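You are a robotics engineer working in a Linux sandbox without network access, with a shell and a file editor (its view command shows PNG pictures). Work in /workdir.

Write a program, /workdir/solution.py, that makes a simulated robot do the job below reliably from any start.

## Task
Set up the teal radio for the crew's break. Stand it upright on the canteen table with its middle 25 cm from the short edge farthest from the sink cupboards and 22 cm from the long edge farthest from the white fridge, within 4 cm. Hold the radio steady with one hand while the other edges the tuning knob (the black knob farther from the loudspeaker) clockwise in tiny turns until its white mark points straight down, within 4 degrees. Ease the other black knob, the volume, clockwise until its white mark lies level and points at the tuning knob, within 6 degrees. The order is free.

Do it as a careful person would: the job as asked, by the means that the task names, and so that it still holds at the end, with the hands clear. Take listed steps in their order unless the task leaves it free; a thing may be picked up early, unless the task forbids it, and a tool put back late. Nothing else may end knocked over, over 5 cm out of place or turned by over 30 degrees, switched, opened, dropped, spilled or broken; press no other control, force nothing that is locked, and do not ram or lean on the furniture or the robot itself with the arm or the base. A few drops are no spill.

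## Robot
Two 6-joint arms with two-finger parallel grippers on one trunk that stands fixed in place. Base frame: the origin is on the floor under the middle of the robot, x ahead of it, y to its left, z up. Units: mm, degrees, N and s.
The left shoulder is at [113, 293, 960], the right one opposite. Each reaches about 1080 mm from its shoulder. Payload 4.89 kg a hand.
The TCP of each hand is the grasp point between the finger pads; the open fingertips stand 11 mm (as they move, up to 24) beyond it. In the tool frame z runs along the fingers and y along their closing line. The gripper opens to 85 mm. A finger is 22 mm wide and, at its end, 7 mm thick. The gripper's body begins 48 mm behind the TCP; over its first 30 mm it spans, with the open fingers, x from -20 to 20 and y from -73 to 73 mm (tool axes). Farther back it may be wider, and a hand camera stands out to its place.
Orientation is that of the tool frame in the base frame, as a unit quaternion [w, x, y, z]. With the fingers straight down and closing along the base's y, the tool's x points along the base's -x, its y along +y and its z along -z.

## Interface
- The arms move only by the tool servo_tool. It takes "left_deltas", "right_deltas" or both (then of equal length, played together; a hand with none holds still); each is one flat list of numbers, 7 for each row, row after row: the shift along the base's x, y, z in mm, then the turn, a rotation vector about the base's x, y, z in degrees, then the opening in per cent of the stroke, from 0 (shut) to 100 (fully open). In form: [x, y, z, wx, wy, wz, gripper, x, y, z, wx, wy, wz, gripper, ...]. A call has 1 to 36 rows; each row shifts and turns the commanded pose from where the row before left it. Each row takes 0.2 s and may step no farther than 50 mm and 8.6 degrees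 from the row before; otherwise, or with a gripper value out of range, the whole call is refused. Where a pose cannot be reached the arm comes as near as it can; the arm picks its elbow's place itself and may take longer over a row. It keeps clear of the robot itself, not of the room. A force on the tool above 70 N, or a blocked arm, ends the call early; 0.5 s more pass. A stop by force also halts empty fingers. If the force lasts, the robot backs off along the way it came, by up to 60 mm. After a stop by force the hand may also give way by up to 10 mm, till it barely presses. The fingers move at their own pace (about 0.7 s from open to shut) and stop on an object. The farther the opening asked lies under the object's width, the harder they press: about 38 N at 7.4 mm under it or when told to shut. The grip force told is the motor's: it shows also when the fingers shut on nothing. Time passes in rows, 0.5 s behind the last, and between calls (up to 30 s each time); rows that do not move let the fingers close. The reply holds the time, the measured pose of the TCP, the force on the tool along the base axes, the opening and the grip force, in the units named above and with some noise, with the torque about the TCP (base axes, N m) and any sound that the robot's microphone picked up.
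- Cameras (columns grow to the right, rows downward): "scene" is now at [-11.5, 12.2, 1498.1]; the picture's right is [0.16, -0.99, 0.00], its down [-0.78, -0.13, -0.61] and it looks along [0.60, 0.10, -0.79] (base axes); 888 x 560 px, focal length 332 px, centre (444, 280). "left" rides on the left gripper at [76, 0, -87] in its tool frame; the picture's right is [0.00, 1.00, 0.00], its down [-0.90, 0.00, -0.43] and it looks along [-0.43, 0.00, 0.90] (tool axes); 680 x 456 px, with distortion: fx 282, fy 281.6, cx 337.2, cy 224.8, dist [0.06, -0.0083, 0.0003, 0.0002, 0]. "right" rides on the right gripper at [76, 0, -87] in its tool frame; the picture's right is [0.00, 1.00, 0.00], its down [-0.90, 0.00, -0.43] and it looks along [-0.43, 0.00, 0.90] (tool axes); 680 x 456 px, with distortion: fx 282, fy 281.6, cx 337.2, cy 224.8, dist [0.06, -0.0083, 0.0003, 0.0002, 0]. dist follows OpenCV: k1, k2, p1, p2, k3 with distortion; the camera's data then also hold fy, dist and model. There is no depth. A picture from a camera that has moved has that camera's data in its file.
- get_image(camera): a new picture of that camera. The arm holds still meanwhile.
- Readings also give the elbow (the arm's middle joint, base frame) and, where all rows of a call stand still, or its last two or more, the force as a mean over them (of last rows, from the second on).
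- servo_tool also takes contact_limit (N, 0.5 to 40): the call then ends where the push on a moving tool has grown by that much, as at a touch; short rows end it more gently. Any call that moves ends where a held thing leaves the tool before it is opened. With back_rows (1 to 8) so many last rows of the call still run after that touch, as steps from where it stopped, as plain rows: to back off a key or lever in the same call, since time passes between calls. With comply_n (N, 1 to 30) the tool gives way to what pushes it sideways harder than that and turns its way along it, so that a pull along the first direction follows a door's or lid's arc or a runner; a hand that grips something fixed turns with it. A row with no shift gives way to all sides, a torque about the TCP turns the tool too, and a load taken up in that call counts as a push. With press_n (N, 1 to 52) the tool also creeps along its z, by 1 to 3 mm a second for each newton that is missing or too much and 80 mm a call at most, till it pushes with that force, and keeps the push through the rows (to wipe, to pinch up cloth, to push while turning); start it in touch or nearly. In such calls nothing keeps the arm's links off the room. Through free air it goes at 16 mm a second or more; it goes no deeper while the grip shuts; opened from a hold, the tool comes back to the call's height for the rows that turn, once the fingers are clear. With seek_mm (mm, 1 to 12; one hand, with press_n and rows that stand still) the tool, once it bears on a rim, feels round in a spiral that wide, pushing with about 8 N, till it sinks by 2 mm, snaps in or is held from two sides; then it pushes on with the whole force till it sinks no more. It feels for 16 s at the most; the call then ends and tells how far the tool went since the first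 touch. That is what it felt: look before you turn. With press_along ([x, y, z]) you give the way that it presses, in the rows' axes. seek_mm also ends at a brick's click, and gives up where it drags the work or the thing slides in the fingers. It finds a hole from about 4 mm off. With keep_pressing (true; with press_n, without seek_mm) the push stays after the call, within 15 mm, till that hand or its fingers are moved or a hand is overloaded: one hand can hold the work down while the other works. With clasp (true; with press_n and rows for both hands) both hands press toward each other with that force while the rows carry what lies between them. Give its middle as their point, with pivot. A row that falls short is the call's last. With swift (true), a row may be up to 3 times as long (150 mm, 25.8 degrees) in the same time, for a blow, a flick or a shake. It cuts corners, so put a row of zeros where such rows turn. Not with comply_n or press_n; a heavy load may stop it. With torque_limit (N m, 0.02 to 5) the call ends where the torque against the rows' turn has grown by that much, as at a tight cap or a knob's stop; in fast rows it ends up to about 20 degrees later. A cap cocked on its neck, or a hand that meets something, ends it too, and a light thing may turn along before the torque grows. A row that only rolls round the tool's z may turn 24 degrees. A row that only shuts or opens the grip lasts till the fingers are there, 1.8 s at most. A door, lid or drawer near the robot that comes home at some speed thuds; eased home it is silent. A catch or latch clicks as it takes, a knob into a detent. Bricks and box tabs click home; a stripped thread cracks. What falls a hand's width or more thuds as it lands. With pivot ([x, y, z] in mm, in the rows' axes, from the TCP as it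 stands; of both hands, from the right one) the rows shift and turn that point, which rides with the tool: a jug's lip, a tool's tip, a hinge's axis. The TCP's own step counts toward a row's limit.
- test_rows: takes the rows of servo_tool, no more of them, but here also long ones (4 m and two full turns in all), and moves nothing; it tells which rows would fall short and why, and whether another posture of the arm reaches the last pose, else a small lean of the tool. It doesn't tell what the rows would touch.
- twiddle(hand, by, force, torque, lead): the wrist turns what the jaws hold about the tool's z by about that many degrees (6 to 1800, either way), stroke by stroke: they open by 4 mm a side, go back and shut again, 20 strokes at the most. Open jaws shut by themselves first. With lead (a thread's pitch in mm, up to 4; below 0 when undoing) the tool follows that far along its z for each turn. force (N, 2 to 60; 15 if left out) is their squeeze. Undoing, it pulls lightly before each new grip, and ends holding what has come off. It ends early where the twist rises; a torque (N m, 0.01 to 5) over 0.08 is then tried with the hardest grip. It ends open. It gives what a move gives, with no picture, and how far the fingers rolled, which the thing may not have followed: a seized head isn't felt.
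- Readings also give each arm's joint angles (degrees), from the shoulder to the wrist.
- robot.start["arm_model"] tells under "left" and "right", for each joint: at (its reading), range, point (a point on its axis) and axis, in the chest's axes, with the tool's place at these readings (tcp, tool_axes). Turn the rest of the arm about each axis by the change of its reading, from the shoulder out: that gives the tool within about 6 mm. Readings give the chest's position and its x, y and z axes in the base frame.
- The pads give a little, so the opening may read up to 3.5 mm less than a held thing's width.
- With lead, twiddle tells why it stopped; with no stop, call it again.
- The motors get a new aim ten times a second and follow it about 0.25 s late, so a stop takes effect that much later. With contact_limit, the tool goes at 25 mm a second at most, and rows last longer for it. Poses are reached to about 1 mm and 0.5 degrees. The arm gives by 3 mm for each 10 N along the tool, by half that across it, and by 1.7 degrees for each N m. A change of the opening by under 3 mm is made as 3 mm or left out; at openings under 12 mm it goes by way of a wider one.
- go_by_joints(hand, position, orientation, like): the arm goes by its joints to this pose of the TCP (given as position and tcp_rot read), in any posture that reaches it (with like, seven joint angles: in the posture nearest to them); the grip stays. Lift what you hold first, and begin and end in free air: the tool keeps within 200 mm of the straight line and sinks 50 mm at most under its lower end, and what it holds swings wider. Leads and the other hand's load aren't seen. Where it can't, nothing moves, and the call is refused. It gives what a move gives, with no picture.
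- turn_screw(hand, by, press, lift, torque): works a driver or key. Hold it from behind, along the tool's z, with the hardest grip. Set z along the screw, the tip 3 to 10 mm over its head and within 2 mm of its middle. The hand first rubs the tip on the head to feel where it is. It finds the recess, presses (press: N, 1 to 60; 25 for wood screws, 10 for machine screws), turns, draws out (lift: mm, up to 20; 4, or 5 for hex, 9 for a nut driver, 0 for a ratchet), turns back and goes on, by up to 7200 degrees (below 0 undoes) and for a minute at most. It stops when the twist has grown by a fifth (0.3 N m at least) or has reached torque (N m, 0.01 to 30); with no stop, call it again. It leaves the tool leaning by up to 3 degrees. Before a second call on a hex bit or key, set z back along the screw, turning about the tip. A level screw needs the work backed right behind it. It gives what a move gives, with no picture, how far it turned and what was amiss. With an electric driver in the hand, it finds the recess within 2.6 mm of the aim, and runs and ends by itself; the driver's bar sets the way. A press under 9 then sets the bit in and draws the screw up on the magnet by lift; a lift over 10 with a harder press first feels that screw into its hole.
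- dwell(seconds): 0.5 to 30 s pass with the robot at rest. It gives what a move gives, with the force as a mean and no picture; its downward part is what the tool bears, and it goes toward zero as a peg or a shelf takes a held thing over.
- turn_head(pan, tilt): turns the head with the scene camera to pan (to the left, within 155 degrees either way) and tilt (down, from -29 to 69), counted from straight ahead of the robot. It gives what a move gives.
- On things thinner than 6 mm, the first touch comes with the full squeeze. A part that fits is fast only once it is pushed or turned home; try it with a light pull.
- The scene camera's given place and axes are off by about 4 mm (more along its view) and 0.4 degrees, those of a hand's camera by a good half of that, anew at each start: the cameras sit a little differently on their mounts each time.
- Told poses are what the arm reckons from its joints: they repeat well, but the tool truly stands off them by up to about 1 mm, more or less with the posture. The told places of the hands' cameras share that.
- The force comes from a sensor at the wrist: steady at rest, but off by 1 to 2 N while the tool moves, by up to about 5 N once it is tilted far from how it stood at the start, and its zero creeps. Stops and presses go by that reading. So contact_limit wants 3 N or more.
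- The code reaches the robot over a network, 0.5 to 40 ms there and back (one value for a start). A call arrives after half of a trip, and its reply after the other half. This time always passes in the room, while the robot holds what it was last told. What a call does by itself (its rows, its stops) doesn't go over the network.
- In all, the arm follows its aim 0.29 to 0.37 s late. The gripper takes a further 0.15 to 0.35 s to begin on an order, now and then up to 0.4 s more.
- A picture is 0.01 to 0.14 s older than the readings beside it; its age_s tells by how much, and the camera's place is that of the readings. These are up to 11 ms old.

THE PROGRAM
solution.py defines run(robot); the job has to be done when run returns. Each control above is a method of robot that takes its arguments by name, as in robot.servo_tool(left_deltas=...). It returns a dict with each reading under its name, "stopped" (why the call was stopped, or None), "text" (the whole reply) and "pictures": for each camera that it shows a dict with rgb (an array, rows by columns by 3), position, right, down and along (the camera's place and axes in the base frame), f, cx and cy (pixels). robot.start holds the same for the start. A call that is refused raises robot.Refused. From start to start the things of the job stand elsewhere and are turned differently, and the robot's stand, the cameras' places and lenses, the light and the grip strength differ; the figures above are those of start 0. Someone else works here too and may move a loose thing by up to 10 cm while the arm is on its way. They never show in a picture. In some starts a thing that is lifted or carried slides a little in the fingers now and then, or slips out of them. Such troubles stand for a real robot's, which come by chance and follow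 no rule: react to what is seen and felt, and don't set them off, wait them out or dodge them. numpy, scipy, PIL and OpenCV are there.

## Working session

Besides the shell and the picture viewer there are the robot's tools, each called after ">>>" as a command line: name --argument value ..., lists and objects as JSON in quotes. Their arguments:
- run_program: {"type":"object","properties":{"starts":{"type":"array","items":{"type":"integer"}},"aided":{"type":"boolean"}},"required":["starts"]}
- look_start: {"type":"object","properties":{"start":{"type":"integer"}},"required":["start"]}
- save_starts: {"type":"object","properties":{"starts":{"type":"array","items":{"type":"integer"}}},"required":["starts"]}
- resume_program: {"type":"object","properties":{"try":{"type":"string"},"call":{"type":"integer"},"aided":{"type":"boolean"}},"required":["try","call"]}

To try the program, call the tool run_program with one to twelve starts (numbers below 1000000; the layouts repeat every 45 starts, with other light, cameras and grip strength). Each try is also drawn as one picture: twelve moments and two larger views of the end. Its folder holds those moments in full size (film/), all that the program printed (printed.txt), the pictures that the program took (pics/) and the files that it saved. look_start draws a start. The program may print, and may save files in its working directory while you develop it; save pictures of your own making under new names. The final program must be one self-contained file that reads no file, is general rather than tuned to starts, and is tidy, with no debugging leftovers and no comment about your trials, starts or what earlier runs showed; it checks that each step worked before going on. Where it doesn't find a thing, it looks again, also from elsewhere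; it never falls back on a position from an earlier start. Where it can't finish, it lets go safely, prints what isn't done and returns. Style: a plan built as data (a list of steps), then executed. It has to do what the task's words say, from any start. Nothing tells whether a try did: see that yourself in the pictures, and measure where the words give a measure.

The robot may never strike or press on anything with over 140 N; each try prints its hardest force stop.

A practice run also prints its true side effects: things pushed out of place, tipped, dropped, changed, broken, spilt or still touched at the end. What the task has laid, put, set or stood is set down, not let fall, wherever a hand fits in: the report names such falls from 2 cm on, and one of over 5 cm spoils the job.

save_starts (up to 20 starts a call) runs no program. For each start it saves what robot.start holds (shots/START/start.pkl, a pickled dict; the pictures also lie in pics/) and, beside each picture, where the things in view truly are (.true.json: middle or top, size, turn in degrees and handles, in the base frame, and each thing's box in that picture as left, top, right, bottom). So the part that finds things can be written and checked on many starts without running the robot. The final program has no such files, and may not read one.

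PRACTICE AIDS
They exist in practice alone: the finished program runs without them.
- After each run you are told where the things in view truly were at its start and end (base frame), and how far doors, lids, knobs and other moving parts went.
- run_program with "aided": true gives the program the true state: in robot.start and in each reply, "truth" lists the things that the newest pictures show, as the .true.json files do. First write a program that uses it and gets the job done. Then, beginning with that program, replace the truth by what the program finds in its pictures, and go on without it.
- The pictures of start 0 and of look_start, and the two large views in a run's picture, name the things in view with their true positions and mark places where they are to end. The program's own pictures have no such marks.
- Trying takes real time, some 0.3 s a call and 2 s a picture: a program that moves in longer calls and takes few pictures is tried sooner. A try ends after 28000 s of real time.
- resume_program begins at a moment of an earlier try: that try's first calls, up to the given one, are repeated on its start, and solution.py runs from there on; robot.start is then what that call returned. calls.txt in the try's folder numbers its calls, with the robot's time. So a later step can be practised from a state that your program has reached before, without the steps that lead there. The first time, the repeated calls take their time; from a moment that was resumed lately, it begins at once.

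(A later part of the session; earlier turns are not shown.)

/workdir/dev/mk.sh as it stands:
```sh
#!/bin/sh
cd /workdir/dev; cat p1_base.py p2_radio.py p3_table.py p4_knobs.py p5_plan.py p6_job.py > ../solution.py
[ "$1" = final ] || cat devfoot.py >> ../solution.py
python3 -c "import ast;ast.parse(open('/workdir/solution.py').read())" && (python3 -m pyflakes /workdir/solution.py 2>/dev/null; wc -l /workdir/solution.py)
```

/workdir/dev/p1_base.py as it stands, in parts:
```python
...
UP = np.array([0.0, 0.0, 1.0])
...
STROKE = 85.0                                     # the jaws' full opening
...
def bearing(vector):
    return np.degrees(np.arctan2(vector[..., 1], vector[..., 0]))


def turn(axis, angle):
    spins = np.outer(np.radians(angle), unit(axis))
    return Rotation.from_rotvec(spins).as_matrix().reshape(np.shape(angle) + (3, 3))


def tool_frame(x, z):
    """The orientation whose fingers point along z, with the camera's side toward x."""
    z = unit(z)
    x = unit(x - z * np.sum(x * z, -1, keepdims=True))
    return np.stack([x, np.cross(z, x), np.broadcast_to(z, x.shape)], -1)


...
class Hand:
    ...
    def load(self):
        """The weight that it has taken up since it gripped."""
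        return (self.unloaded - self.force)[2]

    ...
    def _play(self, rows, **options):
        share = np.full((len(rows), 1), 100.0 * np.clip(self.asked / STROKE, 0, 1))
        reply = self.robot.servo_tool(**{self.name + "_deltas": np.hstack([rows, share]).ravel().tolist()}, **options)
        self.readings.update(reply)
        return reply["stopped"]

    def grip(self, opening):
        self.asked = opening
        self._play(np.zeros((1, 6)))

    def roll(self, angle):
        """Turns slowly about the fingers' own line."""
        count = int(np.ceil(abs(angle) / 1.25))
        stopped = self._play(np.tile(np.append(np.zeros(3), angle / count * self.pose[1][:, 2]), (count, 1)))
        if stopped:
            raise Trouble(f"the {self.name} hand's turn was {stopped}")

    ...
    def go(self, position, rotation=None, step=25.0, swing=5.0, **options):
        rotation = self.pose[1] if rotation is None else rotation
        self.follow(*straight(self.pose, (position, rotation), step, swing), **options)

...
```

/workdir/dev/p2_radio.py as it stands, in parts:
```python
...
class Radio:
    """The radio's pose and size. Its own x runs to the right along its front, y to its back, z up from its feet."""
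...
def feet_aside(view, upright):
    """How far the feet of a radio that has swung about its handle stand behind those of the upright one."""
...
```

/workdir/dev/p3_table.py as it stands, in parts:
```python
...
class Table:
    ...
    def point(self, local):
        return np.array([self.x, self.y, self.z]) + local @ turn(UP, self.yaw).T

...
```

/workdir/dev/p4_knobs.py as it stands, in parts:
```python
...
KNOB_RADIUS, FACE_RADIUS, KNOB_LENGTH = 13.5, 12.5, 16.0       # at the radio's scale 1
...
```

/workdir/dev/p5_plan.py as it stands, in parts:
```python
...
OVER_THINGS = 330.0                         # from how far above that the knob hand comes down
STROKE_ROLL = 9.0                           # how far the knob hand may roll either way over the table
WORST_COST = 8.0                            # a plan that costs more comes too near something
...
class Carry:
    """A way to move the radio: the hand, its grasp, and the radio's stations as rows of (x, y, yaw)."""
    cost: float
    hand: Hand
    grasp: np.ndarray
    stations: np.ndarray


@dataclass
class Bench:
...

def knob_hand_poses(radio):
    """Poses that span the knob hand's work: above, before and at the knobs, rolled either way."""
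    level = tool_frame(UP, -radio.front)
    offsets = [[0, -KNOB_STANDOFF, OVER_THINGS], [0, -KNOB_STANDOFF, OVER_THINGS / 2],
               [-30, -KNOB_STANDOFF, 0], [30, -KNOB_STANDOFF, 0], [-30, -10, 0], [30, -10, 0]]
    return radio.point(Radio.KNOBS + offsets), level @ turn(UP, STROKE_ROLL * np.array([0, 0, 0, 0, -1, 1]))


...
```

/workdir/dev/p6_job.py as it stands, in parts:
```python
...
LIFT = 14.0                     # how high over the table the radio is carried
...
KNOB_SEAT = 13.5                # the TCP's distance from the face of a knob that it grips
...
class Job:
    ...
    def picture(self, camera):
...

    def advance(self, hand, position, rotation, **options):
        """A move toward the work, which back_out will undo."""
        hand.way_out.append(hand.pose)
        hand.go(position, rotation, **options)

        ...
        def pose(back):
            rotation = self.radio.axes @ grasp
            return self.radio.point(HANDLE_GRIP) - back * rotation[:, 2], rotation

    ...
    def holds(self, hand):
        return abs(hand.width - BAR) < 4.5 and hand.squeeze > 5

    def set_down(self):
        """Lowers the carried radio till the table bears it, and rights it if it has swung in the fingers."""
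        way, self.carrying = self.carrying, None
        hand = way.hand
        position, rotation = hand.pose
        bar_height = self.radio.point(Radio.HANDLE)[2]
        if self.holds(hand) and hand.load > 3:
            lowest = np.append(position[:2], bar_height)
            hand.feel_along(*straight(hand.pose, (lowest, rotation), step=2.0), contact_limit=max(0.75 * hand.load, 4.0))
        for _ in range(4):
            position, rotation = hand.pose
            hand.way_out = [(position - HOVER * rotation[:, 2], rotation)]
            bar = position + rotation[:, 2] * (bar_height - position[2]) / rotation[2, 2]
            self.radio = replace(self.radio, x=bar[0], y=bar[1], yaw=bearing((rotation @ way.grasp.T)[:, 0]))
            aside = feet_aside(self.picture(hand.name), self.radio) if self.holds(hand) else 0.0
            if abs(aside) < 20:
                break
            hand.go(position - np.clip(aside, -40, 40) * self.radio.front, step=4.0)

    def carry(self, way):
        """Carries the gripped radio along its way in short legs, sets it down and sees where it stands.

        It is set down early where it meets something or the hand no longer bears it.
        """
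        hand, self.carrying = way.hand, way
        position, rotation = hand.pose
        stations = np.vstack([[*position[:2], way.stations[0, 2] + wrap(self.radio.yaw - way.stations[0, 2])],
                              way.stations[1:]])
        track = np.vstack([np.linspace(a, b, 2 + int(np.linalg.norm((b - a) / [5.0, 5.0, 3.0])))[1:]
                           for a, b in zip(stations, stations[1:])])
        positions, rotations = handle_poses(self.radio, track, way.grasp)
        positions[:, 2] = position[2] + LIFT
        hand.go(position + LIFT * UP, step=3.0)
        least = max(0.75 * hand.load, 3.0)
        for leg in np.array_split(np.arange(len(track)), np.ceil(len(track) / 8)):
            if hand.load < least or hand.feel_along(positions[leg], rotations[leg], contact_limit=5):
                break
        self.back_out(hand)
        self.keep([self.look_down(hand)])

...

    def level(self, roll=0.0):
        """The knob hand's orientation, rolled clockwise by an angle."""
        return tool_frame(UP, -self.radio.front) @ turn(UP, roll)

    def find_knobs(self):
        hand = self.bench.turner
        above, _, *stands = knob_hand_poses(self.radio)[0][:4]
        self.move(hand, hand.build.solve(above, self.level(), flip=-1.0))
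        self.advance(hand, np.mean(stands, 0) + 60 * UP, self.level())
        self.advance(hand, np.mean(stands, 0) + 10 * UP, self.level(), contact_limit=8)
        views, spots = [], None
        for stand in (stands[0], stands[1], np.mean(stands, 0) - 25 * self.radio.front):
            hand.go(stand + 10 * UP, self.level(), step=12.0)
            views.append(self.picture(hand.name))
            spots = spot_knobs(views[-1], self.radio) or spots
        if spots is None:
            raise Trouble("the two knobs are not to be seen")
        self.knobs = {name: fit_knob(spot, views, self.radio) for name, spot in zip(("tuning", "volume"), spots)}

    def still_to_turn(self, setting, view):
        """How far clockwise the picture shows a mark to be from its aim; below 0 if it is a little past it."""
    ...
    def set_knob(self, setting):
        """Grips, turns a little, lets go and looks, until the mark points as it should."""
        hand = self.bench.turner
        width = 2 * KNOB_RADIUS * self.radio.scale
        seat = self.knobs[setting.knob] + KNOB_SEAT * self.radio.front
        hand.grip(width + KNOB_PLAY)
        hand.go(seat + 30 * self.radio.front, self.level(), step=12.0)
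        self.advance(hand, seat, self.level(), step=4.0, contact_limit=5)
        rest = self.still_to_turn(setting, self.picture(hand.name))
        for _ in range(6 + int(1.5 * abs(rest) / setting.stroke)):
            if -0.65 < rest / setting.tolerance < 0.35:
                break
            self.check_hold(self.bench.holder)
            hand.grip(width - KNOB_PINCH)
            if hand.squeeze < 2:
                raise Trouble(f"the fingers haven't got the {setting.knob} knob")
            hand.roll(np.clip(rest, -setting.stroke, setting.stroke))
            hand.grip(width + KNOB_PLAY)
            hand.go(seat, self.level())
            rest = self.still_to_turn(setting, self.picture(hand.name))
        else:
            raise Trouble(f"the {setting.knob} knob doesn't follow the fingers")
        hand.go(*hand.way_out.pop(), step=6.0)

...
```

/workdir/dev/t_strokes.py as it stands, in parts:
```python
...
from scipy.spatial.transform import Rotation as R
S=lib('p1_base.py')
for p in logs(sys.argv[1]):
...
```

View /tmp/a.png

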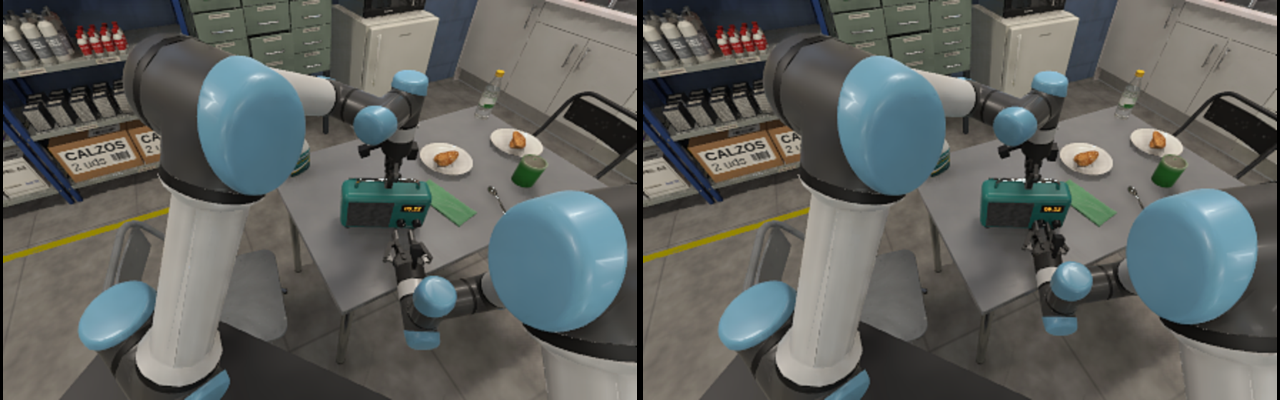

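```bash
cd /workdir/dev; mkdir -p bak13; cp p*.py bak13/; python3 - <<'E'
def sub(f,*pairs):
    s=open(f).read()
    for a,b in pairs:
        assert s.count(a)==1,(f,a,s.count(a))
        s=s.replace(a,b)
    open(f,'w').write(s)
sub('p1_base.py',('''    def roll(self, angle):
        """Turns slowly about the fingers' own line."""
        count = int(np.ceil(abs(angle) / 1.25))
        stopped = self._play(np.tile(np.append(np.zeros(3), angle / count * self.pose[1][:, 2]), (count, 1)))
''','''    def roll(self, axis, angle):
        """Turns slowly about an axis through the TCP."""
        count = int(np.ceil(abs(angle) / 1.25))
        stopped = self._play(np.tile(np.append(np.zeros(3), angle / count * axis), (count, 1)))
'''))
sub('p5_plan.py',('''STROKE_ROLL = 9.0 ''','''DIP = 4.0                                   # how far it points down, so that its wrist stays off the table
STROKE_ROLL = 9.0 '''),
('''    stations: np.ndarray

''','''    stations: np.ndarray
    upright: float = 0.0        # what feet_aside gave before the lift

'''),
('''def knob_hand_poses(radio):
''','''def facing(radio):
    """The knob hand's orientation."""
    return tool_frame(UP, -radio.front) @ turn([0, 1, 0], -DIP)


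def knob_hand_poses(radio):
'''),
('''    level = tool_frame(UP, -radio.front)
''',''),
('''level @ turn(UP, STROKE''','''facing(radio) @ turn(UP, STROKE'''))
sub('p6_job.py',
('''    def level(self, roll=0.0):
        """The knob hand's orientation, rolled clockwise by an angle."""
        return tool_frame(UP, -self.radio.front) @ turn(UP, roll)

    def find_knobs(self):
        hand = self.bench.turner
''','''    def find_knobs(self):
        hand, rotation = self.bench.turner, facing(self.radio)
'''),
('''        hand = self.bench.turner
        width = 2 * KNOB_RADIUS * self.radio.scale
        seat = self.knobs[setting.knob] + KNOB_SEAT * self.radio.front
''','''        hand, rotation = self.bench.turner, facing(self.radio)
        width = 2 * KNOB_RADIUS * self.radio.scale
        seat = self.knobs[setting.knob] - KNOB_SEAT * rotation[:, 2]
'''),
('hand.roll(np.clip','hand.roll(-self.radio.front, np.clip'),
('''        hand = self.bench.turner
        hand.go(np.mean(list(self.knobs.values()), 0) + 50 * self.radio.front, self.level(), step=12.0)
        hand.grip(STROKE)
        view = self.picture(hand.name)
        for setting in settings:
            if abs(self.still_to_turn(setting, view)) > 0.75 * setting.tolerance:
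''','''        hand, views = self.bench.turner, []
        hand.grip(STROKE)
        for knob in self.knobs.values():
            hand.go(knob + 35 * self.radio.front, facing(self.radio), step=12.0)
            views.append(self.picture(hand.name))
        for setting in settings:
            if min(abs(self.still_to_turn(setting, view)) for view in views) > 0.75 * setting.tolerance:
'''),
('''    def set_down(self):
        """Lowers the carried radio till the table bears it, and rights it if it has swung in the fingers."""
        way, self.carrying = self.carrying, None
        hand = way.hand
        position, rotation = hand.pose
        bar_height = self.radio.point(Radio.HANDLE)[2]
        if self.holds(hand) and hand.load > 3:
            lowest = np.append(position[:2], bar_height)
''','''    def swing(self, way):
        """Takes the radio to stand under the hand that grips it, and looks how far its feet are from there."""
        position, rotation = way.hand.pose
        bar = position + rotation[:, 2] * (self.radio.point(Radio.HANDLE) - position)[2] / rotation[2, 2]
        self.radio = replace(self.radio, x=bar[0], y=bar[1], yaw=bearing((rotation @ way.grasp.T)[:, 0]))
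        return feet_aside(self.picture(way.hand.name), self.radio)

    def set_down(self):
        """Lowers the carried radio till the table bears it, and rights it if it has swung in the fingers."""
        way, self.carrying = self.carrying, None
        hand = way.hand
        position, rotation = hand.pose
        if self.holds(hand) and hand.load > 3:
            lowest = np.append(position[:2], self.radio.point(Radio.HANDLE)[2])
'''),
('''            bar = position + rotation[:, 2] * (bar_height - position[2]) / rotation[2, 2]
            self.radio = replace(self.radio, x=bar[0], y=bar[1], yaw=bearing((rotation @ way.grasp.T)[:, 0]))
            aside = feet_aside(self.picture(hand.name), self.radio) if self.holds(hand) else 0.0
            if abs(aside) < 20:
''','''            aside = self.swing(way) - way.upright
            if abs(aside) < 20 or not self.holds(hand):
'''),
('''        hand.go(position + LIFT * UP, step=3.0)
''','''        way.upright = self.swing(way)
        hand.go(position + LIFT * UP, step=3.0)
'''))
s=open('p6_job.py').read().replace('self.level()','rotation'); open('p6_job.py','w').write(s)
E
grep -n "facing" p*.py; cat rep.py
```

```text
p2_radio.py:176:                facing = unit(view.position - points.mean(0)) @ normal
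p2_radio.py:177:                weight = np.clip((facing - (0.1 if usual else 0.6)) / 0.3, 0, 1)
p4_knobs.py:32:            facing = spokes @ (view.position - guess) > KNOB_RADIUS      # there the knob's root makes the outline
p4_knobs.py:33:            rim = np.where(facing[:, None], KNOB_RADIUS * spokes - KNOB_LENGTH * radio.front, FACE_RADIUS * spokes)
p5_plan.py:109:def facing(radio):
p5_plan.py:118:    return radio.point(Radio.KNOBS + offsets), facing(radio) @ turn(UP, STROKE_ROLL * np.array([0, 0, 0, 0, -1, 1]))
p6_job.py:329:        hand, rotation = self.bench.turner, facing(self.radio)
p6_job.py:354:        hand, rotation = self.bench.turner, facing(self.radio)
p6_job.py:380:            hand.go(knob + 35 * self.radio.front, facing(self.radio), step=12.0)
"""compact report of aided dev runs: python3 rep.py 013"""
import sys,glob,pickle,re,numpy as np
for d in sorted(glob.glob(f'/workdir/runs/{sys.argv[1]}_*')):
    txt=open(d+'/dev.txt').read(); L=txt.splitlines()
    try: th=pickle.load(open(d+'/log.pkl','rb'))[1][-1][4]
    except Exception as e: print(d,'no log'); continue
    T=th['canteen table top']; a=np.radians(T['yaw']); R=np.array([[np.cos(a),-np.sin(a)],[np.sin(a),np.cos(a)]])
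    e=(np.array(th['radio']['centre'][:2])-T['top'][:2])@R+[300,105]
    car=[re.sub(r'\s+',' ',m) for m in re.findall(r'carry (\S+ \w+ \[.*?\])',txt)]
    kn=re.findall(r'find_knobs.*sc \S+ (.*) cam',txt); bench=re.findall(r'cost (\S+)',txt)
    print(d.split('_start')[-1],'off',e.round(),'bench',*bench,'|',*car,'| aside',*re.findall(r'aside (\S+ tilt \d+)',txt),'|',*[re.sub(r'\s+',' ',k) for k in kn],'strokes',txt.count('volume rest')-2,txt.count('tuning rest')-2,L[-1].split(']')[0])
```

```bash
cd /workdir/dev; sed -i 's/def facing(radio)/def knob_hand_frame(radio)/; s/facing(radio)/knob_hand_frame(radio)/; s/facing(self.radio)/knob_hand_frame(self.radio)/' p5_plan.py p6_job.py; ./mk.sh; python3 - <<'E'
import pickle,glob,numpy as np
for p in sorted(glob.glob('/workdir/runs/*/log.pkl')):
    try: st,log,state=pickle.load(open(p,'rb'))
    except Exception as e: continue
    first={t['name']:t for t in st.get('truth',[])}; out={}
    for step,cam,pic,rd,th,n in log:
        for k,t in th.items():
            first.setdefault(k,t)
            if 'centre' in t and 'centre' in first[k]:
                d=np.linalg.norm(np.subtract(t['centre'],first[k]['centre']))
                if d>4 and k not in out and 'knob' not in k: out[k]=(n,round(d),step[:22],rd['left_grip_width'],rd['right_grip_width'])
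    print(p.split('/')[-2],out)
E
```

```text
1553 /workdir/solution.py
010_start0 {'radio': (40, 98, 'stand the radio where ', 44.0, 85.2)}
011_start103 {'radio': (40, 222, 'stand the radio where ', 44.1, 85.3)}
011_start105 {'radio': (39, 113, 'stand the radio where ', 85.3, 43.9)}
011_start109 {'radio': (40, 310, 'stand the radio where ', 43.9, 85.1)}
011_start111 {'radio': (39, 178, 'stand the radio where ', 85.2, 44.0)}
011_start123 {'radio': (116, 350, 'stand the radio where ', 44.0, 85.2)}
011_start128 {'radio': (39, 112, 'stand the radio where ', 85.0, 44.1)}
011_start131 {'radio': (56, 157, 'stand the radio where ', 43.9, 85.1)}
011_start132 {'radio': (39, 71, 'stand the radio where ', 44.1, 85.1)}
011_start93 {'radio': (39, 323, 'stand the radio where ', 44.0, 85.2)}
011_start96 {'radio': (41, 350, 'stand the radio where ', 85.3, 44.3)}
012_start120 {'radio': (48, 397, 'stand the radio where ', 85.2, 11.6)}
012_start123 {'radio': (47, 349, 'stand the radio where ', 11.6, 85.2)}
012_start128 {'radio': (38, 114, 'stand the radio where ', 85.0, 11.7)}
012_start132 {'radio': (39, 69, 'stand the radio where ', 11.6, 85.1)}
012_start134 {'radio': (55, 144, 'stand the radio where ', 85.2, 43.6)}
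012_start96 {'radio': (40, 128, 'stand the radio where ', 85.3, 11.5)}
013_start139 {'radio': (49, 320, 'stand the radio where ', 11.5, 85.2)}
013_start140 {'radio': (45, 310, 'stand the radio where ', 11.6, 85.1)}
013_start149 {'radio': (37, 51, 'stand the radio where ', 44.4, 85.1)}
013_start152 {'radio': (45, 333, 'stand the radio where ', 11.5, 85.1)}
013_start158 {'radio': (47, 98, 'stand the radio where ', 85.1, 11.5)}
013_start163 {'radio': (46, 295, 'stand the radio where ', 11.5, 85.2)}
013_start170 {'radio': (60, 281, 'stand the radio where ', 11.7, 85.2)}
013_start172 {'radio': (48, 309, 'stand the radio where ', 11.6, 85.2)}
```

>>> run_program --starts '[140,186,195,201,203,210,214,224]' --aided true

```text
start 140: the program ran to its end; ended at 271 s after 165 calls; force stops 0; side effects: none; picture: runs/014_start140/film.png
truly, at the start (base frame, mm): radio middle [903.0, 274.0, 826.0], turned -121.0 degrees; canteen table top top [942.0, -30.0, 730.0], turned -43.0 degrees; radio tuning knob middle [808.0, 216.0, 786.0], turned to 140.0 degrees (shut 0.0, open 270.0); radio volume knob middle [832.0, 256.0, 786.0], turned to 40.0 degrees (shut 0.0, open 270.0); spray bottle middle [771.0, 448.0, 865.0], turned -23.0 degrees; dish cloth middle [819.0, -87.0, 731.0], its own corners [[725.0, -148.0, 731.0], [726.0, -148.0, 732.0], [831.0, 21.0, 732.0], [829.0, 22.0, 731.0]], 52% lying open
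truly, at the end (base frame, mm): radio middle [651.0, 95.0, 826.0], turned -69.0 degrees; canteen table top top [942.0, -30.0, 730.0], turned -43.0 degrees; radio tuning knob middle [639.0, -16.0, 786.0], turned to 180.1 degrees (shut 0.0, open 270.0); radio volume knob middle [622.0, 28.0, 786.0], turned to 90.0 degrees (shut 0.0, open 270.0); spray bottle trigger middle [737.0, 462.0, 955.0], turned to -0.0 degrees (shut 0.0, open 20.0)
truly, parts that move: radio tuning knob turns from 0 (shut) to 270 (open) degrees: 140 at the start, 140 to 180.4 on the way, 180.1 at the end; radio volume knob turns from 0 (shut) to 270 (open) degrees: 40 at the start, 40 to 90.3 on the way, 90 at the end; spray bottle trigger turns from 0 (shut) to 20 (open) degrees: -0 at the start, -0 to -0 on the way, -0 at the end
Done: the radio stands at its place with both knobs set.

start 186: the program ran to its end; ended at 338 s after 188 calls; force stops 0; side effects: none; picture: runs/014_start186/film.png
truly, at the start (base frame, mm): radio middle [822.0, -561.0, 823.0], turned 6.0 degrees; canteen table top top [684.0, -699.0, 727.0], turned -88.0 degrees; dish cloth middle [556.0, -652.0, 728.0], its own corners [[447.0, -629.0, 727.0], [448.0, -630.0, 729.0], [641.0, -584.0, 728.0], [641.0, -582.0, 727.0]], 52% lying open; spray bottle trigger middle [887.0, -206.0, 952.0], turned to -0.0 degrees (shut 0.0, open 20.0); teaspoon middle [484.0, -827.0, 734.0], turned -18.0 degrees; bread roll middle [729.0, -792.0, 751.0]; spray bottle middle [901.0, -240.0, 862.0], turned -68.0 degrees
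truly, at the end (base frame, mm): radio middle [565.0, -405.0, 823.0], turned -164.0 degrees; canteen table top top [684.0, -699.0, 727.0], turned -88.0 degrees; radio tuning knob middle [456.0, -384.0, 782.0], turned to 180.1 degrees (shut 0.0, open 270.0); radio volume knob middle [501.0, -370.0, 782.0], turned to 90.0 degrees (shut 0.0, open 270.0)
truly, parts that move: spray bottle trigger turns from 0 (shut) to 20 (open) degrees: -0 at the start, -0 to -0 on the way, -0 at the end; radio tuning knob turns from 0 (shut) to 270 (open) degrees: 140 at the start, 140 to 180.3 on the way, 180.1 at the end; radio volume knob turns from 0 (shut) to 270 (open) degrees: 40 at the start, 40 to 90.3 on the way, 90 at the end
Done: the radio stands at its place with both knobs set.

start 195: the program ran to its end; ended at 293 s after 160 calls; force stops 0; side effects: none; picture: runs/014_start195/film.png
truly, at the start (base frame, mm): radio middle [556.0, -418.0, 823.0], turned 145.0 degrees; canteen table top top [533.0, -771.0, 727.0], turned -95.0 degrees; radio tuning knob middle [505.0, -319.0, 783.0], turned to 140.0 degrees (shut 0.0, open 270.0); radio volume knob middle [544.0, -346.0, 783.0], turned to 40.0 degrees (shut 0.0, open 270.0); dish cloth middle [412.0, -709.0, 728.0], its own corners [[307.0, -672.0, 728.0], [308.0, -673.0, 729.0], [505.0, -652.0, 729.0], [505.0, -650.0, 728.0]], 52% lying open; spray bottle trigger middle [798.0, -309.0, 953.0], turned to -0.0 degrees (shut 0.0, open 20.0); spray bottle middle [807.0, -344.0, 862.0], turned -75.0 degrees; bread roll middle [566.0, -870.0, 753.0]
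truly, at the end (base frame, mm): radio middle [456.0, -466.0, 823.0], turned -161.0 degrees; canteen table top top [533.0, -771.0, 727.0], turned -95.0 degrees; radio tuning knob middle [346.0, -449.0, 783.0], turned to 180.1 degrees (shut 0.0, open 270.0); radio volume knob middle [390.0, -434.0, 783.0], turned to 90.0 degrees (shut 0.0, open 270.0); spray bottle trigger middle [798.0, -309.0, 953.0], turned to -0.0 degrees (shut 0.0, open 20.0)
truly, parts that move: radio tuning knob turns from 0 (shut) to 270 (open) degrees: 140 at the start, 140 to 180.4 on the way, 180.1 at the end; radio volume knob turns from 0 (shut) to 270 (open) degrees: 40 at the start, 40 to 90.3 on the way, 90 at the end; spray bottle trigger turns from 0 (shut) to 20 (open) degrees: -0 at the start, -0 to -0 on the way, -0 at the end
Done: the radio stands at its place with both knobs set.

start 201: the program ran to its end; ended at 329 s after 194 calls; force stops 0; side effects: none; picture: runs/014_start201/film.png
truly, at the start (base frame, mm): radio middle [793.0, 40.0, 819.0], turned 161.0 degrees; canteen table top top [1029.0, 205.0, 723.0], turned 50.0 degrees; radio tuning knob middle [717.0, 121.0, 779.0], turned to 140.0 degrees (shut 0.0, open 270.0); spray bottle trigger middle [546.0, -22.0, 948.0], turned to -0.0 degrees (shut 0.0, open 20.0); spray bottle middle [559.0, 12.0, 858.0], turned 70.0 degrees; tumbler middle [834.0, 369.0, 769.0], turned 50.0 degrees
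truly, at the end (base frame, mm): radio middle [917.0, -93.0, 819.0], turned -146.0 degrees; canteen table top top [1029.0, 205.0, 723.0], turned 50.0 degrees; radio tuning knob middle [806.0, -106.0, 779.0], turned to 180.1 degrees (shut 0.0, open 270.0); radio volume knob middle [845.0, -80.0, 779.0], turned to 90.0 degrees (shut 0.0, open 270.0); spray bottle trigger middle [546.0, -22.0, 948.0], turned to -0.0 degrees (shut 0.0, open 20.0)
truly, parts that move: radio tuning knob turns from 0 (shut) to 270 (open) degrees: 140 at the start, 140 to 180.3 on the way, 180.1 at the end; spray bottle trigger turns from 0 (shut) to 20 (open) degrees: -0 at the start, -0 to -0 on the way, -0 at the end; radio volume knob turns from 0 (shut) to 270 (open) degrees: 40 at the start, 40 to 90.3 on the way, 90 at the end
Done: the radio stands at its place with both knobs set.

start 203: the program ran to its end; ended at 280 s after 164 calls; force stops 0; side effects: none; picture: runs/014_start203/film.png
truly, at the start (base frame, mm): radio middle [543.0, -493.0, 835.0], turned 148.0 degrees; canteen table top top [517.0, -792.0, 739.0], turned -97.0 degrees; radio tuning knob middle [487.0, -397.0, 795.0], turned to 140.0 degrees (shut 0.0, open 270.0); radio volume knob middle [526.0, -422.0, 795.0], turned to 40.0 degrees (shut 0.0, open 270.0); dish cloth middle [398.0, -726.0, 740.0], its own corners [[293.0, -686.0, 740.0], [294.0, -687.0, 741.0], [492.0, -672.0, 741.0], [492.0, -670.0, 740.0]], 52% lying open; bread roll middle [547.0, -891.0, 765.0]; side plate middle [550.0, -896.0, 750.0], turned -97.0 degrees; spray bottle trigger middle [793.0, -336.0, 965.0], turned to -0.0 degrees (shut 0.0, open 20.0); teaspoon middle [299.0, -887.0, 747.0],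 turned -27.0 degrees; tumbler middle [770.0, -821.0, 785.0], turned -97.0 degrees; spray bottle middle [801.0, -371.0, 874.0], turned -77.0 degrees
truly, at the end (base frame, mm): radio middle [447.0, -484.0, 835.0], turned -162.0 degrees; canteen table top top [517.0, -792.0, 739.0], turned -97.0 degrees; radio tuning knob middle [337.0, -465.0, 795.0], turned to 180.0 degrees (shut 0.0, open 270.0); radio volume knob middle [382.0, -451.0, 795.0], turned to 90.0 degrees (shut 0.0, open 270.0); spray bottle trigger middle [793.0, -336.0, 965.0], turned to -0.0 degrees (shut 0.0, open 20.0)
truly, parts that move: radio tuning knob turns from 0 (shut) to 270 (open) degrees: 140 at the start, 140 to 180.3 on the way, 180 at the end; radio volume knob turns from 0 (shut) to 270 (open) degrees: 40 at the start, 40 to 90.4 on the way, 90 at the end; spray bottle trigger turns from 0 (shut) to 20 (open) degrees: -0 at the start, -0 to -0 on the way, -0 at the end
Done: the radio stands at its place with both knobs set.

start 210: the program ran to its end; ended at 290 s after 167 calls; force stops 0; side effects: none; picture: runs/014_start210/film.png
truly, at the start (base frame, mm): radio middle [881.0, -605.0, 830.0], turned -92.0 degrees; canteen table top top [573.0, -783.0, 734.0], turned -97.0 degrees; radio tuning knob middle [826.0, -702.0, 790.0], turned to 140.0 degrees (shut 0.0, open 270.0); radio volume knob middle [828.0, -655.0, 790.0], turned to 40.0 degrees (shut 0.0, open 270.0); dish cloth middle [454.0, -717.0, 735.0], its own corners [[350.0, -676.0, 735.0], [351.0, -677.0, 736.0], [549.0, -664.0, 736.0], [549.0, -661.0, 735.0]], 52% lying open; bread roll middle [602.0, -883.0, 759.0]; side plate middle [605.0, -888.0, 744.0], turned -97.0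 degrees; teaspoon middle [355.0, -878.0, 741.0], turned -27.0 degrees; spray bottle trigger middle [852.0, -329.0, 960.0], turned to -0.0 degrees (shut 0.0, open 20.0); spray bottle middle [860.0, -365.0, 869.0], turned -77.0 degrees; tumbler middle [826.0, -814.0, 780.0], turned -97.0 degrees
truly, at the end (base frame, mm): radio middle [506.0, -475.0, 830.0], turned -159.0 degrees; canteen table top top [573.0, -783.0, 734.0], turned -97.0 degrees; radio tuning knob middle [396.0, -463.0, 790.0], turned to 180.1 degrees (shut 0.0, open 270.0); radio volume knob middle [439.0, -446.0, 790.0], turned to 90.0 degrees (shut 0.0, open 270.0); spray bottle trigger middle [852.0, -329.0, 960.0], turned to -0.0 degrees (shut 0.0, open 20.0)
truly, parts that move: radio tuning knob turns from 0 (shut) to 270 (open) degrees: 140 at the start, 140 to 180.4 on the way, 180.1 at the end; radio volume knob turns from 0 (shut) to 270 (open) degrees: 40 at the start, 40 to 90.3 on the way, 90 at the end; spray bottle trigger turns from 0 (shut) to 20 (open) degrees: -0 at the start, -0 to -0 on the way, -0 at the end
Done: the radio stands at its place with both knobs set.

start 214: the program ran to its end; ended at 273 s after 160 calls; force stops 0; side effects: none; picture: runs/014_start214/film.png
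truly, at the start (base frame, mm): radio middle [636.0, -360.0, 827.0], turned -126.0 degrees; canteen table top top [629.0, -688.0, 731.0], turned -87.0 degrees; radio tuning knob middle [536.0, -410.0, 787.0], turned to 140.0 degrees (shut 0.0, open 270.0); radio volume knob middle [563.0, -372.0, 787.0], turned to 40.0 degrees (shut 0.0, open 270.0); dish cloth middle [501.0, -643.0, 732.0], its own corners [[391.0, -621.0, 732.0], [392.0, -622.0, 733.0], [585.0, -575.0, 733.0], [585.0, -572.0, 732.0]], 52% lying open; spray bottle trigger middle [826.0, -193.0, 956.0], turned to -0.0 degrees (shut 0.0, open 20.0); teaspoon middle [430.0, -819.0, 738.0], turned -17.0 degrees; bread roll middle [675.0, -781.0, 757.0]; side plate middle [679.0, -786.0, 742.0], turned -87.0 degrees; spray bottle middle [841.0, -227.0, 866.0], turned -67.0 degrees; mug middle [490.0, -996.0, 778.0], turned -57.0 degrees
truly, at the end (base frame, mm): radio middle [512.0, -398.0, 827.0], turned -166.0 degrees; canteen table top top [629.0, -688.0, 731.0], turned -87.0 degrees; radio tuning knob middle [404.0, -371.0, 787.0], turned to 180.1 degrees (shut 0.0, open 270.0); radio volume knob middle [449.0, -360.0, 787.0], turned to 90.0 degrees (shut 0.0, open 270.0); spray bottle trigger middle [826.0, -193.0, 956.0], turned to -0.0 degrees (shut 0.0, open 20.0)
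truly, parts that move: radio tuning knob turns from 0 (shut) to 270 (open) degrees: 140 at the start, 140 to 180.3 on the way, 180.1 at the end; radio volume knob turns from 0 (shut) to 270 (open) degrees: 40 at the start, 40 to 90.4 on the way, 90 at the end; spray bottle trigger turns from 0 (shut) to 20 (open) degrees: -0 at the start, -0 to -0 on the way, -0 at the end
Done: the radio stands at its place with both knobs set.

start 224: the program ran to its end; ended at 289 s after 170 calls; force stops 0; side effects: none; picture: runs/014_start224/film.png
truly, at the start (base frame, mm): radio middle [697.0, -435.0, 827.0], turned 86.0 degrees; canteen table top top [566.0, -725.0, 731.0], turned -91.0 degrees; radio tuning knob middle [756.0, -341.0, 787.0], turned to 140.0 degrees (shut 0.0, open 270.0); spray bottle trigger middle [801.0, -246.0, 956.0], turned to -0.0 degrees (shut 0.0, open 20.0); spray bottle middle [812.0, -281.0, 866.0], turned -71.0 degrees; dish cloth middle [442.0, -670.0, 732.0], its own corners [[334.0, -640.0, 732.0], [335.0, -641.0, 733.0], [531.0, -608.0, 733.0], [531.0, -606.0, 732.0]], 52% lying open
truly, at the end (base frame, mm): radio middle [471.0, -426.0, 827.0], turned -169.0 degrees; canteen table top top [566.0, -725.0, 731.0], turned -91.0 degrees; radio tuning knob middle [365.0, -394.0, 787.0], turned to 180.0 degrees (shut 0.0, open 270.0); radio volume knob middle [410.0, -385.0, 787.0], turned to 90.0 degrees (shut 0.0, open 270.0); spray bottle trigger middle [801.0, -246.0, 956.0], turned to -0.0 degrees (shut 0.0, open 20.0)
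truly, parts that move: radio tuning knob turns from 0 (shut) to 270 (open) degrees: 140 at the start, 140 to 180.3 on the way, 180 at the end; spray bottle trigger turns from 0 (shut) to 20 (open) degrees: -0 at the start, -0 to -0 on the way, -0 at the end; radio volume knob turns from 0 (shut) to 270 (open) degrees: 40 at the start, 40 to 90.3 on the way, 90 at the end
Done: the radio stands at its place with both knobs set.
```

```bash
cd /workdir/dev; python3 rep.py 014; python3 t_strokes.py '014*' | cut -c1-90; for s in 186 201; do grep -v '^   [0-9]' ../runs/014_start$s/dev.txt | grep -v ' rest ' | cut -c1-200; done; for d in ../runs/014*; do grep -v '^   [0-9]' $d/dev.txt | grep -B4 check_marks | awk '/rest/{printf "%s ",$3}'; echo; done
```

```text
140 off [ 2. -2.] bench 0.62 | 0.59 left [180. 18. 0.] | aside -1.9 tilt 0 -1.9 tilt 0 | [-0.8 -0.4 -2. ] [-1.5 -0.4 -2.1] strokes 6 9 [165 439s 281M
186 off [ 2. -4.] bench 0.66 | 0.49 right [180. 0. 0.] 0.27 right [180. 0. 0.] | aside 1.9 tilt 0 1.9 tilt 0 0.0 tilt 0 3.7 tilt 1 | [0.8 1.4 0.5] [0.5 1.4 0.7] strokes 6 10 [188 540s 311M
195 off [3. 2.] bench 0.40 | 0.15 right [0. 0. 0.] | aside -1.9 tilt 0 0.0 tilt 0 | [ 0.3 0.3 -0.5] [-0.1 -0.3 -0.2] strokes 6 9 [160 465s 289M
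201 off [-0. -1.] bench 0.93 | 0.40 right [ 0. -18. 0.] 0.33 right [ 0. -18. 0.] 0.23 right [ 0. -18. 0.] | aside -13.1 tilt 0 -11.2 tilt 0 -13.1 tilt 0 -13.1 tilt 0 -11.2 tilt 0 -13.1 tilt 0 | [-0. 0.1 -0.5] [ 0.6 0.2 -0.1] strokes 6 10 [194 518s 322M
203 off [ 3. -2.] bench 0.41 | 0.14 right [0. 0. 0.] | aside 0.0 tilt 0 0.0 tilt 0 | [ 0.4 0.7 -1.6] [ 0.5 0.1 -1.6] strokes 6 10 [164 427s 289M
210 off [2. 1.] bench 1.14 | 0.88 right [ 0. 0. 12.] | aside -5.6 tilt 0 -9.3 tilt 1 | [ 0.2 -1.3 -0.4] [-0.4 -0.6 -0.7] strokes 6 9 [167 465s 295M
214 off [4. 3.] bench 0.32 | 0.16 right [0. 0. 0.] | aside -1.9 tilt 0 1.9 tilt 1 | [-0.5 -0. -0.6] [ 0.1 -0.3 -0.7] strokes 6 9 [160 434s 296M
224 off [3. 5.] bench 0.53 | 0.35 right [0. 0. 0.] | aside 0.0 tilt 0 -1.9 tilt 0 | [-0. -0.4 -1.1] [-0. -0.2 -1.4] strokes 6 10 [170 476s 298M
014_start140 right tcp z 53.8..55.3 pitch -4.4..-3.7 wrist z 70.1..73.4 g 17.0 open t 1.2 
014_start186 right tcp z 55.9..57.0 pitch -4.2..-3.7 wrist z 71.5..74.8 g  open t
014_start195 right tcp z 56.1..57.4 pitch -4.2..-3.9 wrist z 72.7..75.2 g  open t
014_start201 right tcp z 55.5..57.5 pitch -4.2..-3.6 wrist z 71.6..75.2 g  open t
014_start203 right tcp z 55.3..56.8 pitch -4.5..-3.7 wrist z 72.0..75.8 g  open t
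014_start210 right tcp z 55.7..57.3 pitch -4.2..-3.8 wrist z 72.1..74.9 g  open t
014_start214 right tcp z 55.9..57.0 pitch -4.6..-3.7 wrist z 72.1..75.6 g  open t
014_start224 right tcp z 54.8..56.6 pitch -4.5..-3.5 wrist z 69.9..74.9 g  open t
[4 14s 101M] raise_hands None 
[12 31s 185M] find_radio radio err [-0.6 -1.2 -2.6] yaw -0.1 sc 1.004 
[18 50s 201M] find_table radio err [-0.6 -1.2 -2.6] yaw -0.1 sc 1.004 
[24 67s 226M] find_place radio err [-0.6 -1.2 -2.6] yaw -0.1 sc 1.004 goal err [ 0.4 -2.9 -2.6]
[24 68s 247M] map_things radio err [-0.6 -1.2 -2.6] yaw -0.1 sc 1.004 
  look radio err [-1.2 -0.5 -2.6] yaw -0.3 sc 1.004
  look radio err [-0.9 -0.9 -1.7] yaw -0.3 sc 1.003
  carry 0.49 right [180.   0.   0.] [ 821. -562.    6.] [ 785. -470.    6.] [ 566. -403.    6.] [ 566. -403. -163.] radio err [-1.2 -0.5 -1.7] yaw -0.3 sc 1.003
  aside 1.9 tilt 0 [[822.0, -561.0, 911.0]] [727.0, 919.0]
  aside 1.9 tilt 0 [[586.0, -409.0, 911.0]] [727.0, 919.0]
  look radio err [-0.8  0.5 -1.7] yaw -0.0 sc 1.003
  look radio err [-0.7  0.7 -1.7] yaw -0.0 sc 1.003
  look radio err [ 0.3 -0.  -1.7] yaw 0.0 sc 1.003
  carry 0.27 right [180.   0.   0.] [ 585. -409.    6.] [ 566. -403.    6.] [ 566. -403. -163.] [ 566. -403. -163.] radio err [-0.7 -0.3 -1.7] yaw -0.0 sc 1.003
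  aside 0.0 tilt 0 [[586.0, -408.0, 911.0]] [727.0, 919.0]
  aside 3.7 tilt 1 [[565.0, -403.0, 911.0]] [727.0, 919.0]
  look radio err [-1.3 -1.5 -1.7] yaw 0.2 sc 1.003
[67 215s 293M] bring_to_bench radio err [-1.3 -1.5 -1.7] yaw 0.2 sc 1.003 cost 0.66 holder right
  look radio err [-0.8 -0.  -1.7] yaw 0.1 sc 1.003
  look radio err [-1.  -0.  -1.7] yaw 0.2 sc 1.003
[77 247s 293M] hold radio err [-0.8 -0.  -1.7] yaw 0.1 sc 1.003 
[86 282s 294M] find_knobs radio err [-0.8 -0.  -1.7] yaw 0.1 sc 1.003 [0.8 1.4 0.5] [0.5 1.4 0.7] cam [1.2 0.4 0.6]
[116 360s 294M] set_knob radio err [-0.8 -0.  -1.7] yaw 0.1 sc 1.003 
[166 484s 294M] set_knob radio err [ 0.2 -0.  -1.7] yaw 0.1 sc 1.003 
[171 494s 294M] check_marks radio err [ 0.2 -0.  -1.7] yaw 0.1 sc 1.003 
[180 527s 294M] stand_back radio err [ 0.2 -0.  -1.7] yaw 0.1 sc 1.003 
[180 527s 294M] bring_to_goal radio err [ 0.2 -0.  -1.7] yaw 0.1 sc 1.003 
[180 527s 294M] stand_back radio err [ 0.2 -0.  -1.7] yaw 0.1 sc 1.003 
[188 540s 311M] check_place radio err [-1.5  1.5 -1.7] yaw 1.5 sc 1.003 
[4 10s 101M] raise_hands None 
[12 24s 186M] find_radio radio err [ 1.9 -1.5  0.8] yaw -0.1 sc 0.999 
[18 40s 201M] find_table radio err [ 1.9 -1.5  0.8] yaw -0.1 sc 0.999 
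[24 58s 226M] find_place radio err [ 1.9 -1.5  0.8] yaw -0.1 sc 0.999 goal err [0.4 0.6 0.8]
[24 59s 247M] map_things radio err [ 1.9 -1.5  0.8] yaw -0.1 sc 0.999 
  look radio err [-0.4 -0.   0.8] yaw -0.4 sc 0.999
  look radio err [-1.4  0.8  0.8] yaw -0.5 sc 1.000
  carry 0.40 right [  0. -18.   0.] [795.  39. 161.] [916. -92. 161.] [916. -92. 214.] [916. -92. 214.] radio err [ 1.4 -1.3  0.8] yaw -0.3 sc 1.000
  aside -13.1 tilt 0 [[793.0, 40.0, 907.0]] [723.0, 915.0]
  aside -11.2 tilt 0 [[861.0, -34.0, 907.0]] [723.0, 915.0]
  look radio err [ 0.3 -0.2  0.8] yaw -0.4 sc 1.000
  look radio err [-0.1 -0.1  0.8] yaw -0.3 sc 1.000
  look radio err [0.4 0.1 0.8] yaw -0.5 sc 1.000
  carry 0.33 right [  0. -18.   0.] [861. -34. 161.] [916. -92. 161.] [916. -92. 214.] [916. -92. 214.] radio err [-0.1 -0.1  0.8] yaw -0.3 sc 1.000
  aside -13.1 tilt 0 [[861.0, -34.0, 907.0]] [723.0, 915.0]
  aside -13.1 tilt 0 [[918.0, -93.0, 907.0]] [723.0, 915.0]
  look radio err [-0.1  0.5  0.8] yaw 0.4 sc 1.000
  look radio err [-0.4  0.7  0.8] yaw 0.4 sc 1.000
  look radio err [-2.2  0.4  0.8] yaw 0.2 sc 1.000
  carry 0.23 right [  0. -18.   0.] [ 918.  -92. -163.] [ 916.  -92. -163.] [ 916.  -92. -146.] [ 916.  -92. -146.] radio err [-0.4  0.7  0.8] yaw 0.4 sc 1.000
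  aside -11.2 tilt 0 [[918.0, -93.0, 907.0]] [723.0, 915.0]
  aside -13.1 tilt 0 [[917.0, -93.0, 907.0]] [723.0, 915.0]
  look radio err [-0.7  0.7  0.8] yaw 0.1 sc 1.000
[73 205s 310M] bring_to_bench radio err [-0.7  0.7  0.8] yaw 0.1 sc 1.000 cost 0.93 holder right
  look radio err [-0.4  0.4  0.8] yaw 0.0 sc 1.000
  look radio err [-1.5  0.3  0.8] yaw -0.1 sc 1.000
[83 238s 310M] hold radio err [-0.4  0.4  0.8] yaw 0.0 sc 1.000 
[92 266s 310M] find_knobs radio err [-0.4  0.4  0.8] yaw 0.0 sc 1.000 [-0.   0.1 -0.5] [ 0.6  0.2 -0.1] cam [ 0.4 -0.4 -1.2]
[122 346s 310M] set_knob radio err [-0.4  0.4  0.8] yaw 0.0 sc 1.000 
[172 465s 310M] set_knob radio err [-0.4  0.4  0.8] yaw 0.0 sc 1.000 
[177 475s 310M] check_marks radio err [-0.4  0.4  0.8] yaw 0.0 sc 1.000 
[186 507s 310M] stand_back radio err [-0.4  0.4  0.8] yaw 0.0 sc 1.000 
[186 507s 310M] bring_to_goal radio err [-0.4  0.4  0.8] yaw 0.0 sc 1.000 
[186 507s 310M] stand_back radio err [-0.4  0.4  0.8] yaw 0.0 sc 1.000 
[194 518s 322M] check_place radio err [2.1 0.1 0.8] yaw 0.6 sc 1.000 
0.3 0.2 -0.2 0.9 
0.4 0.1 0.4 0.0 
-0.2 -2.0 0.3 -1.5 
-0.2 -0.4 0.4 -0.9 
0.8 -0.4 -0.1 0.2 
0.0 -3.6 -0.1 -1.3 
-0.2 -0.2 0.8 -0.1 
0.2 0.1 -0.2 1.4 
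```

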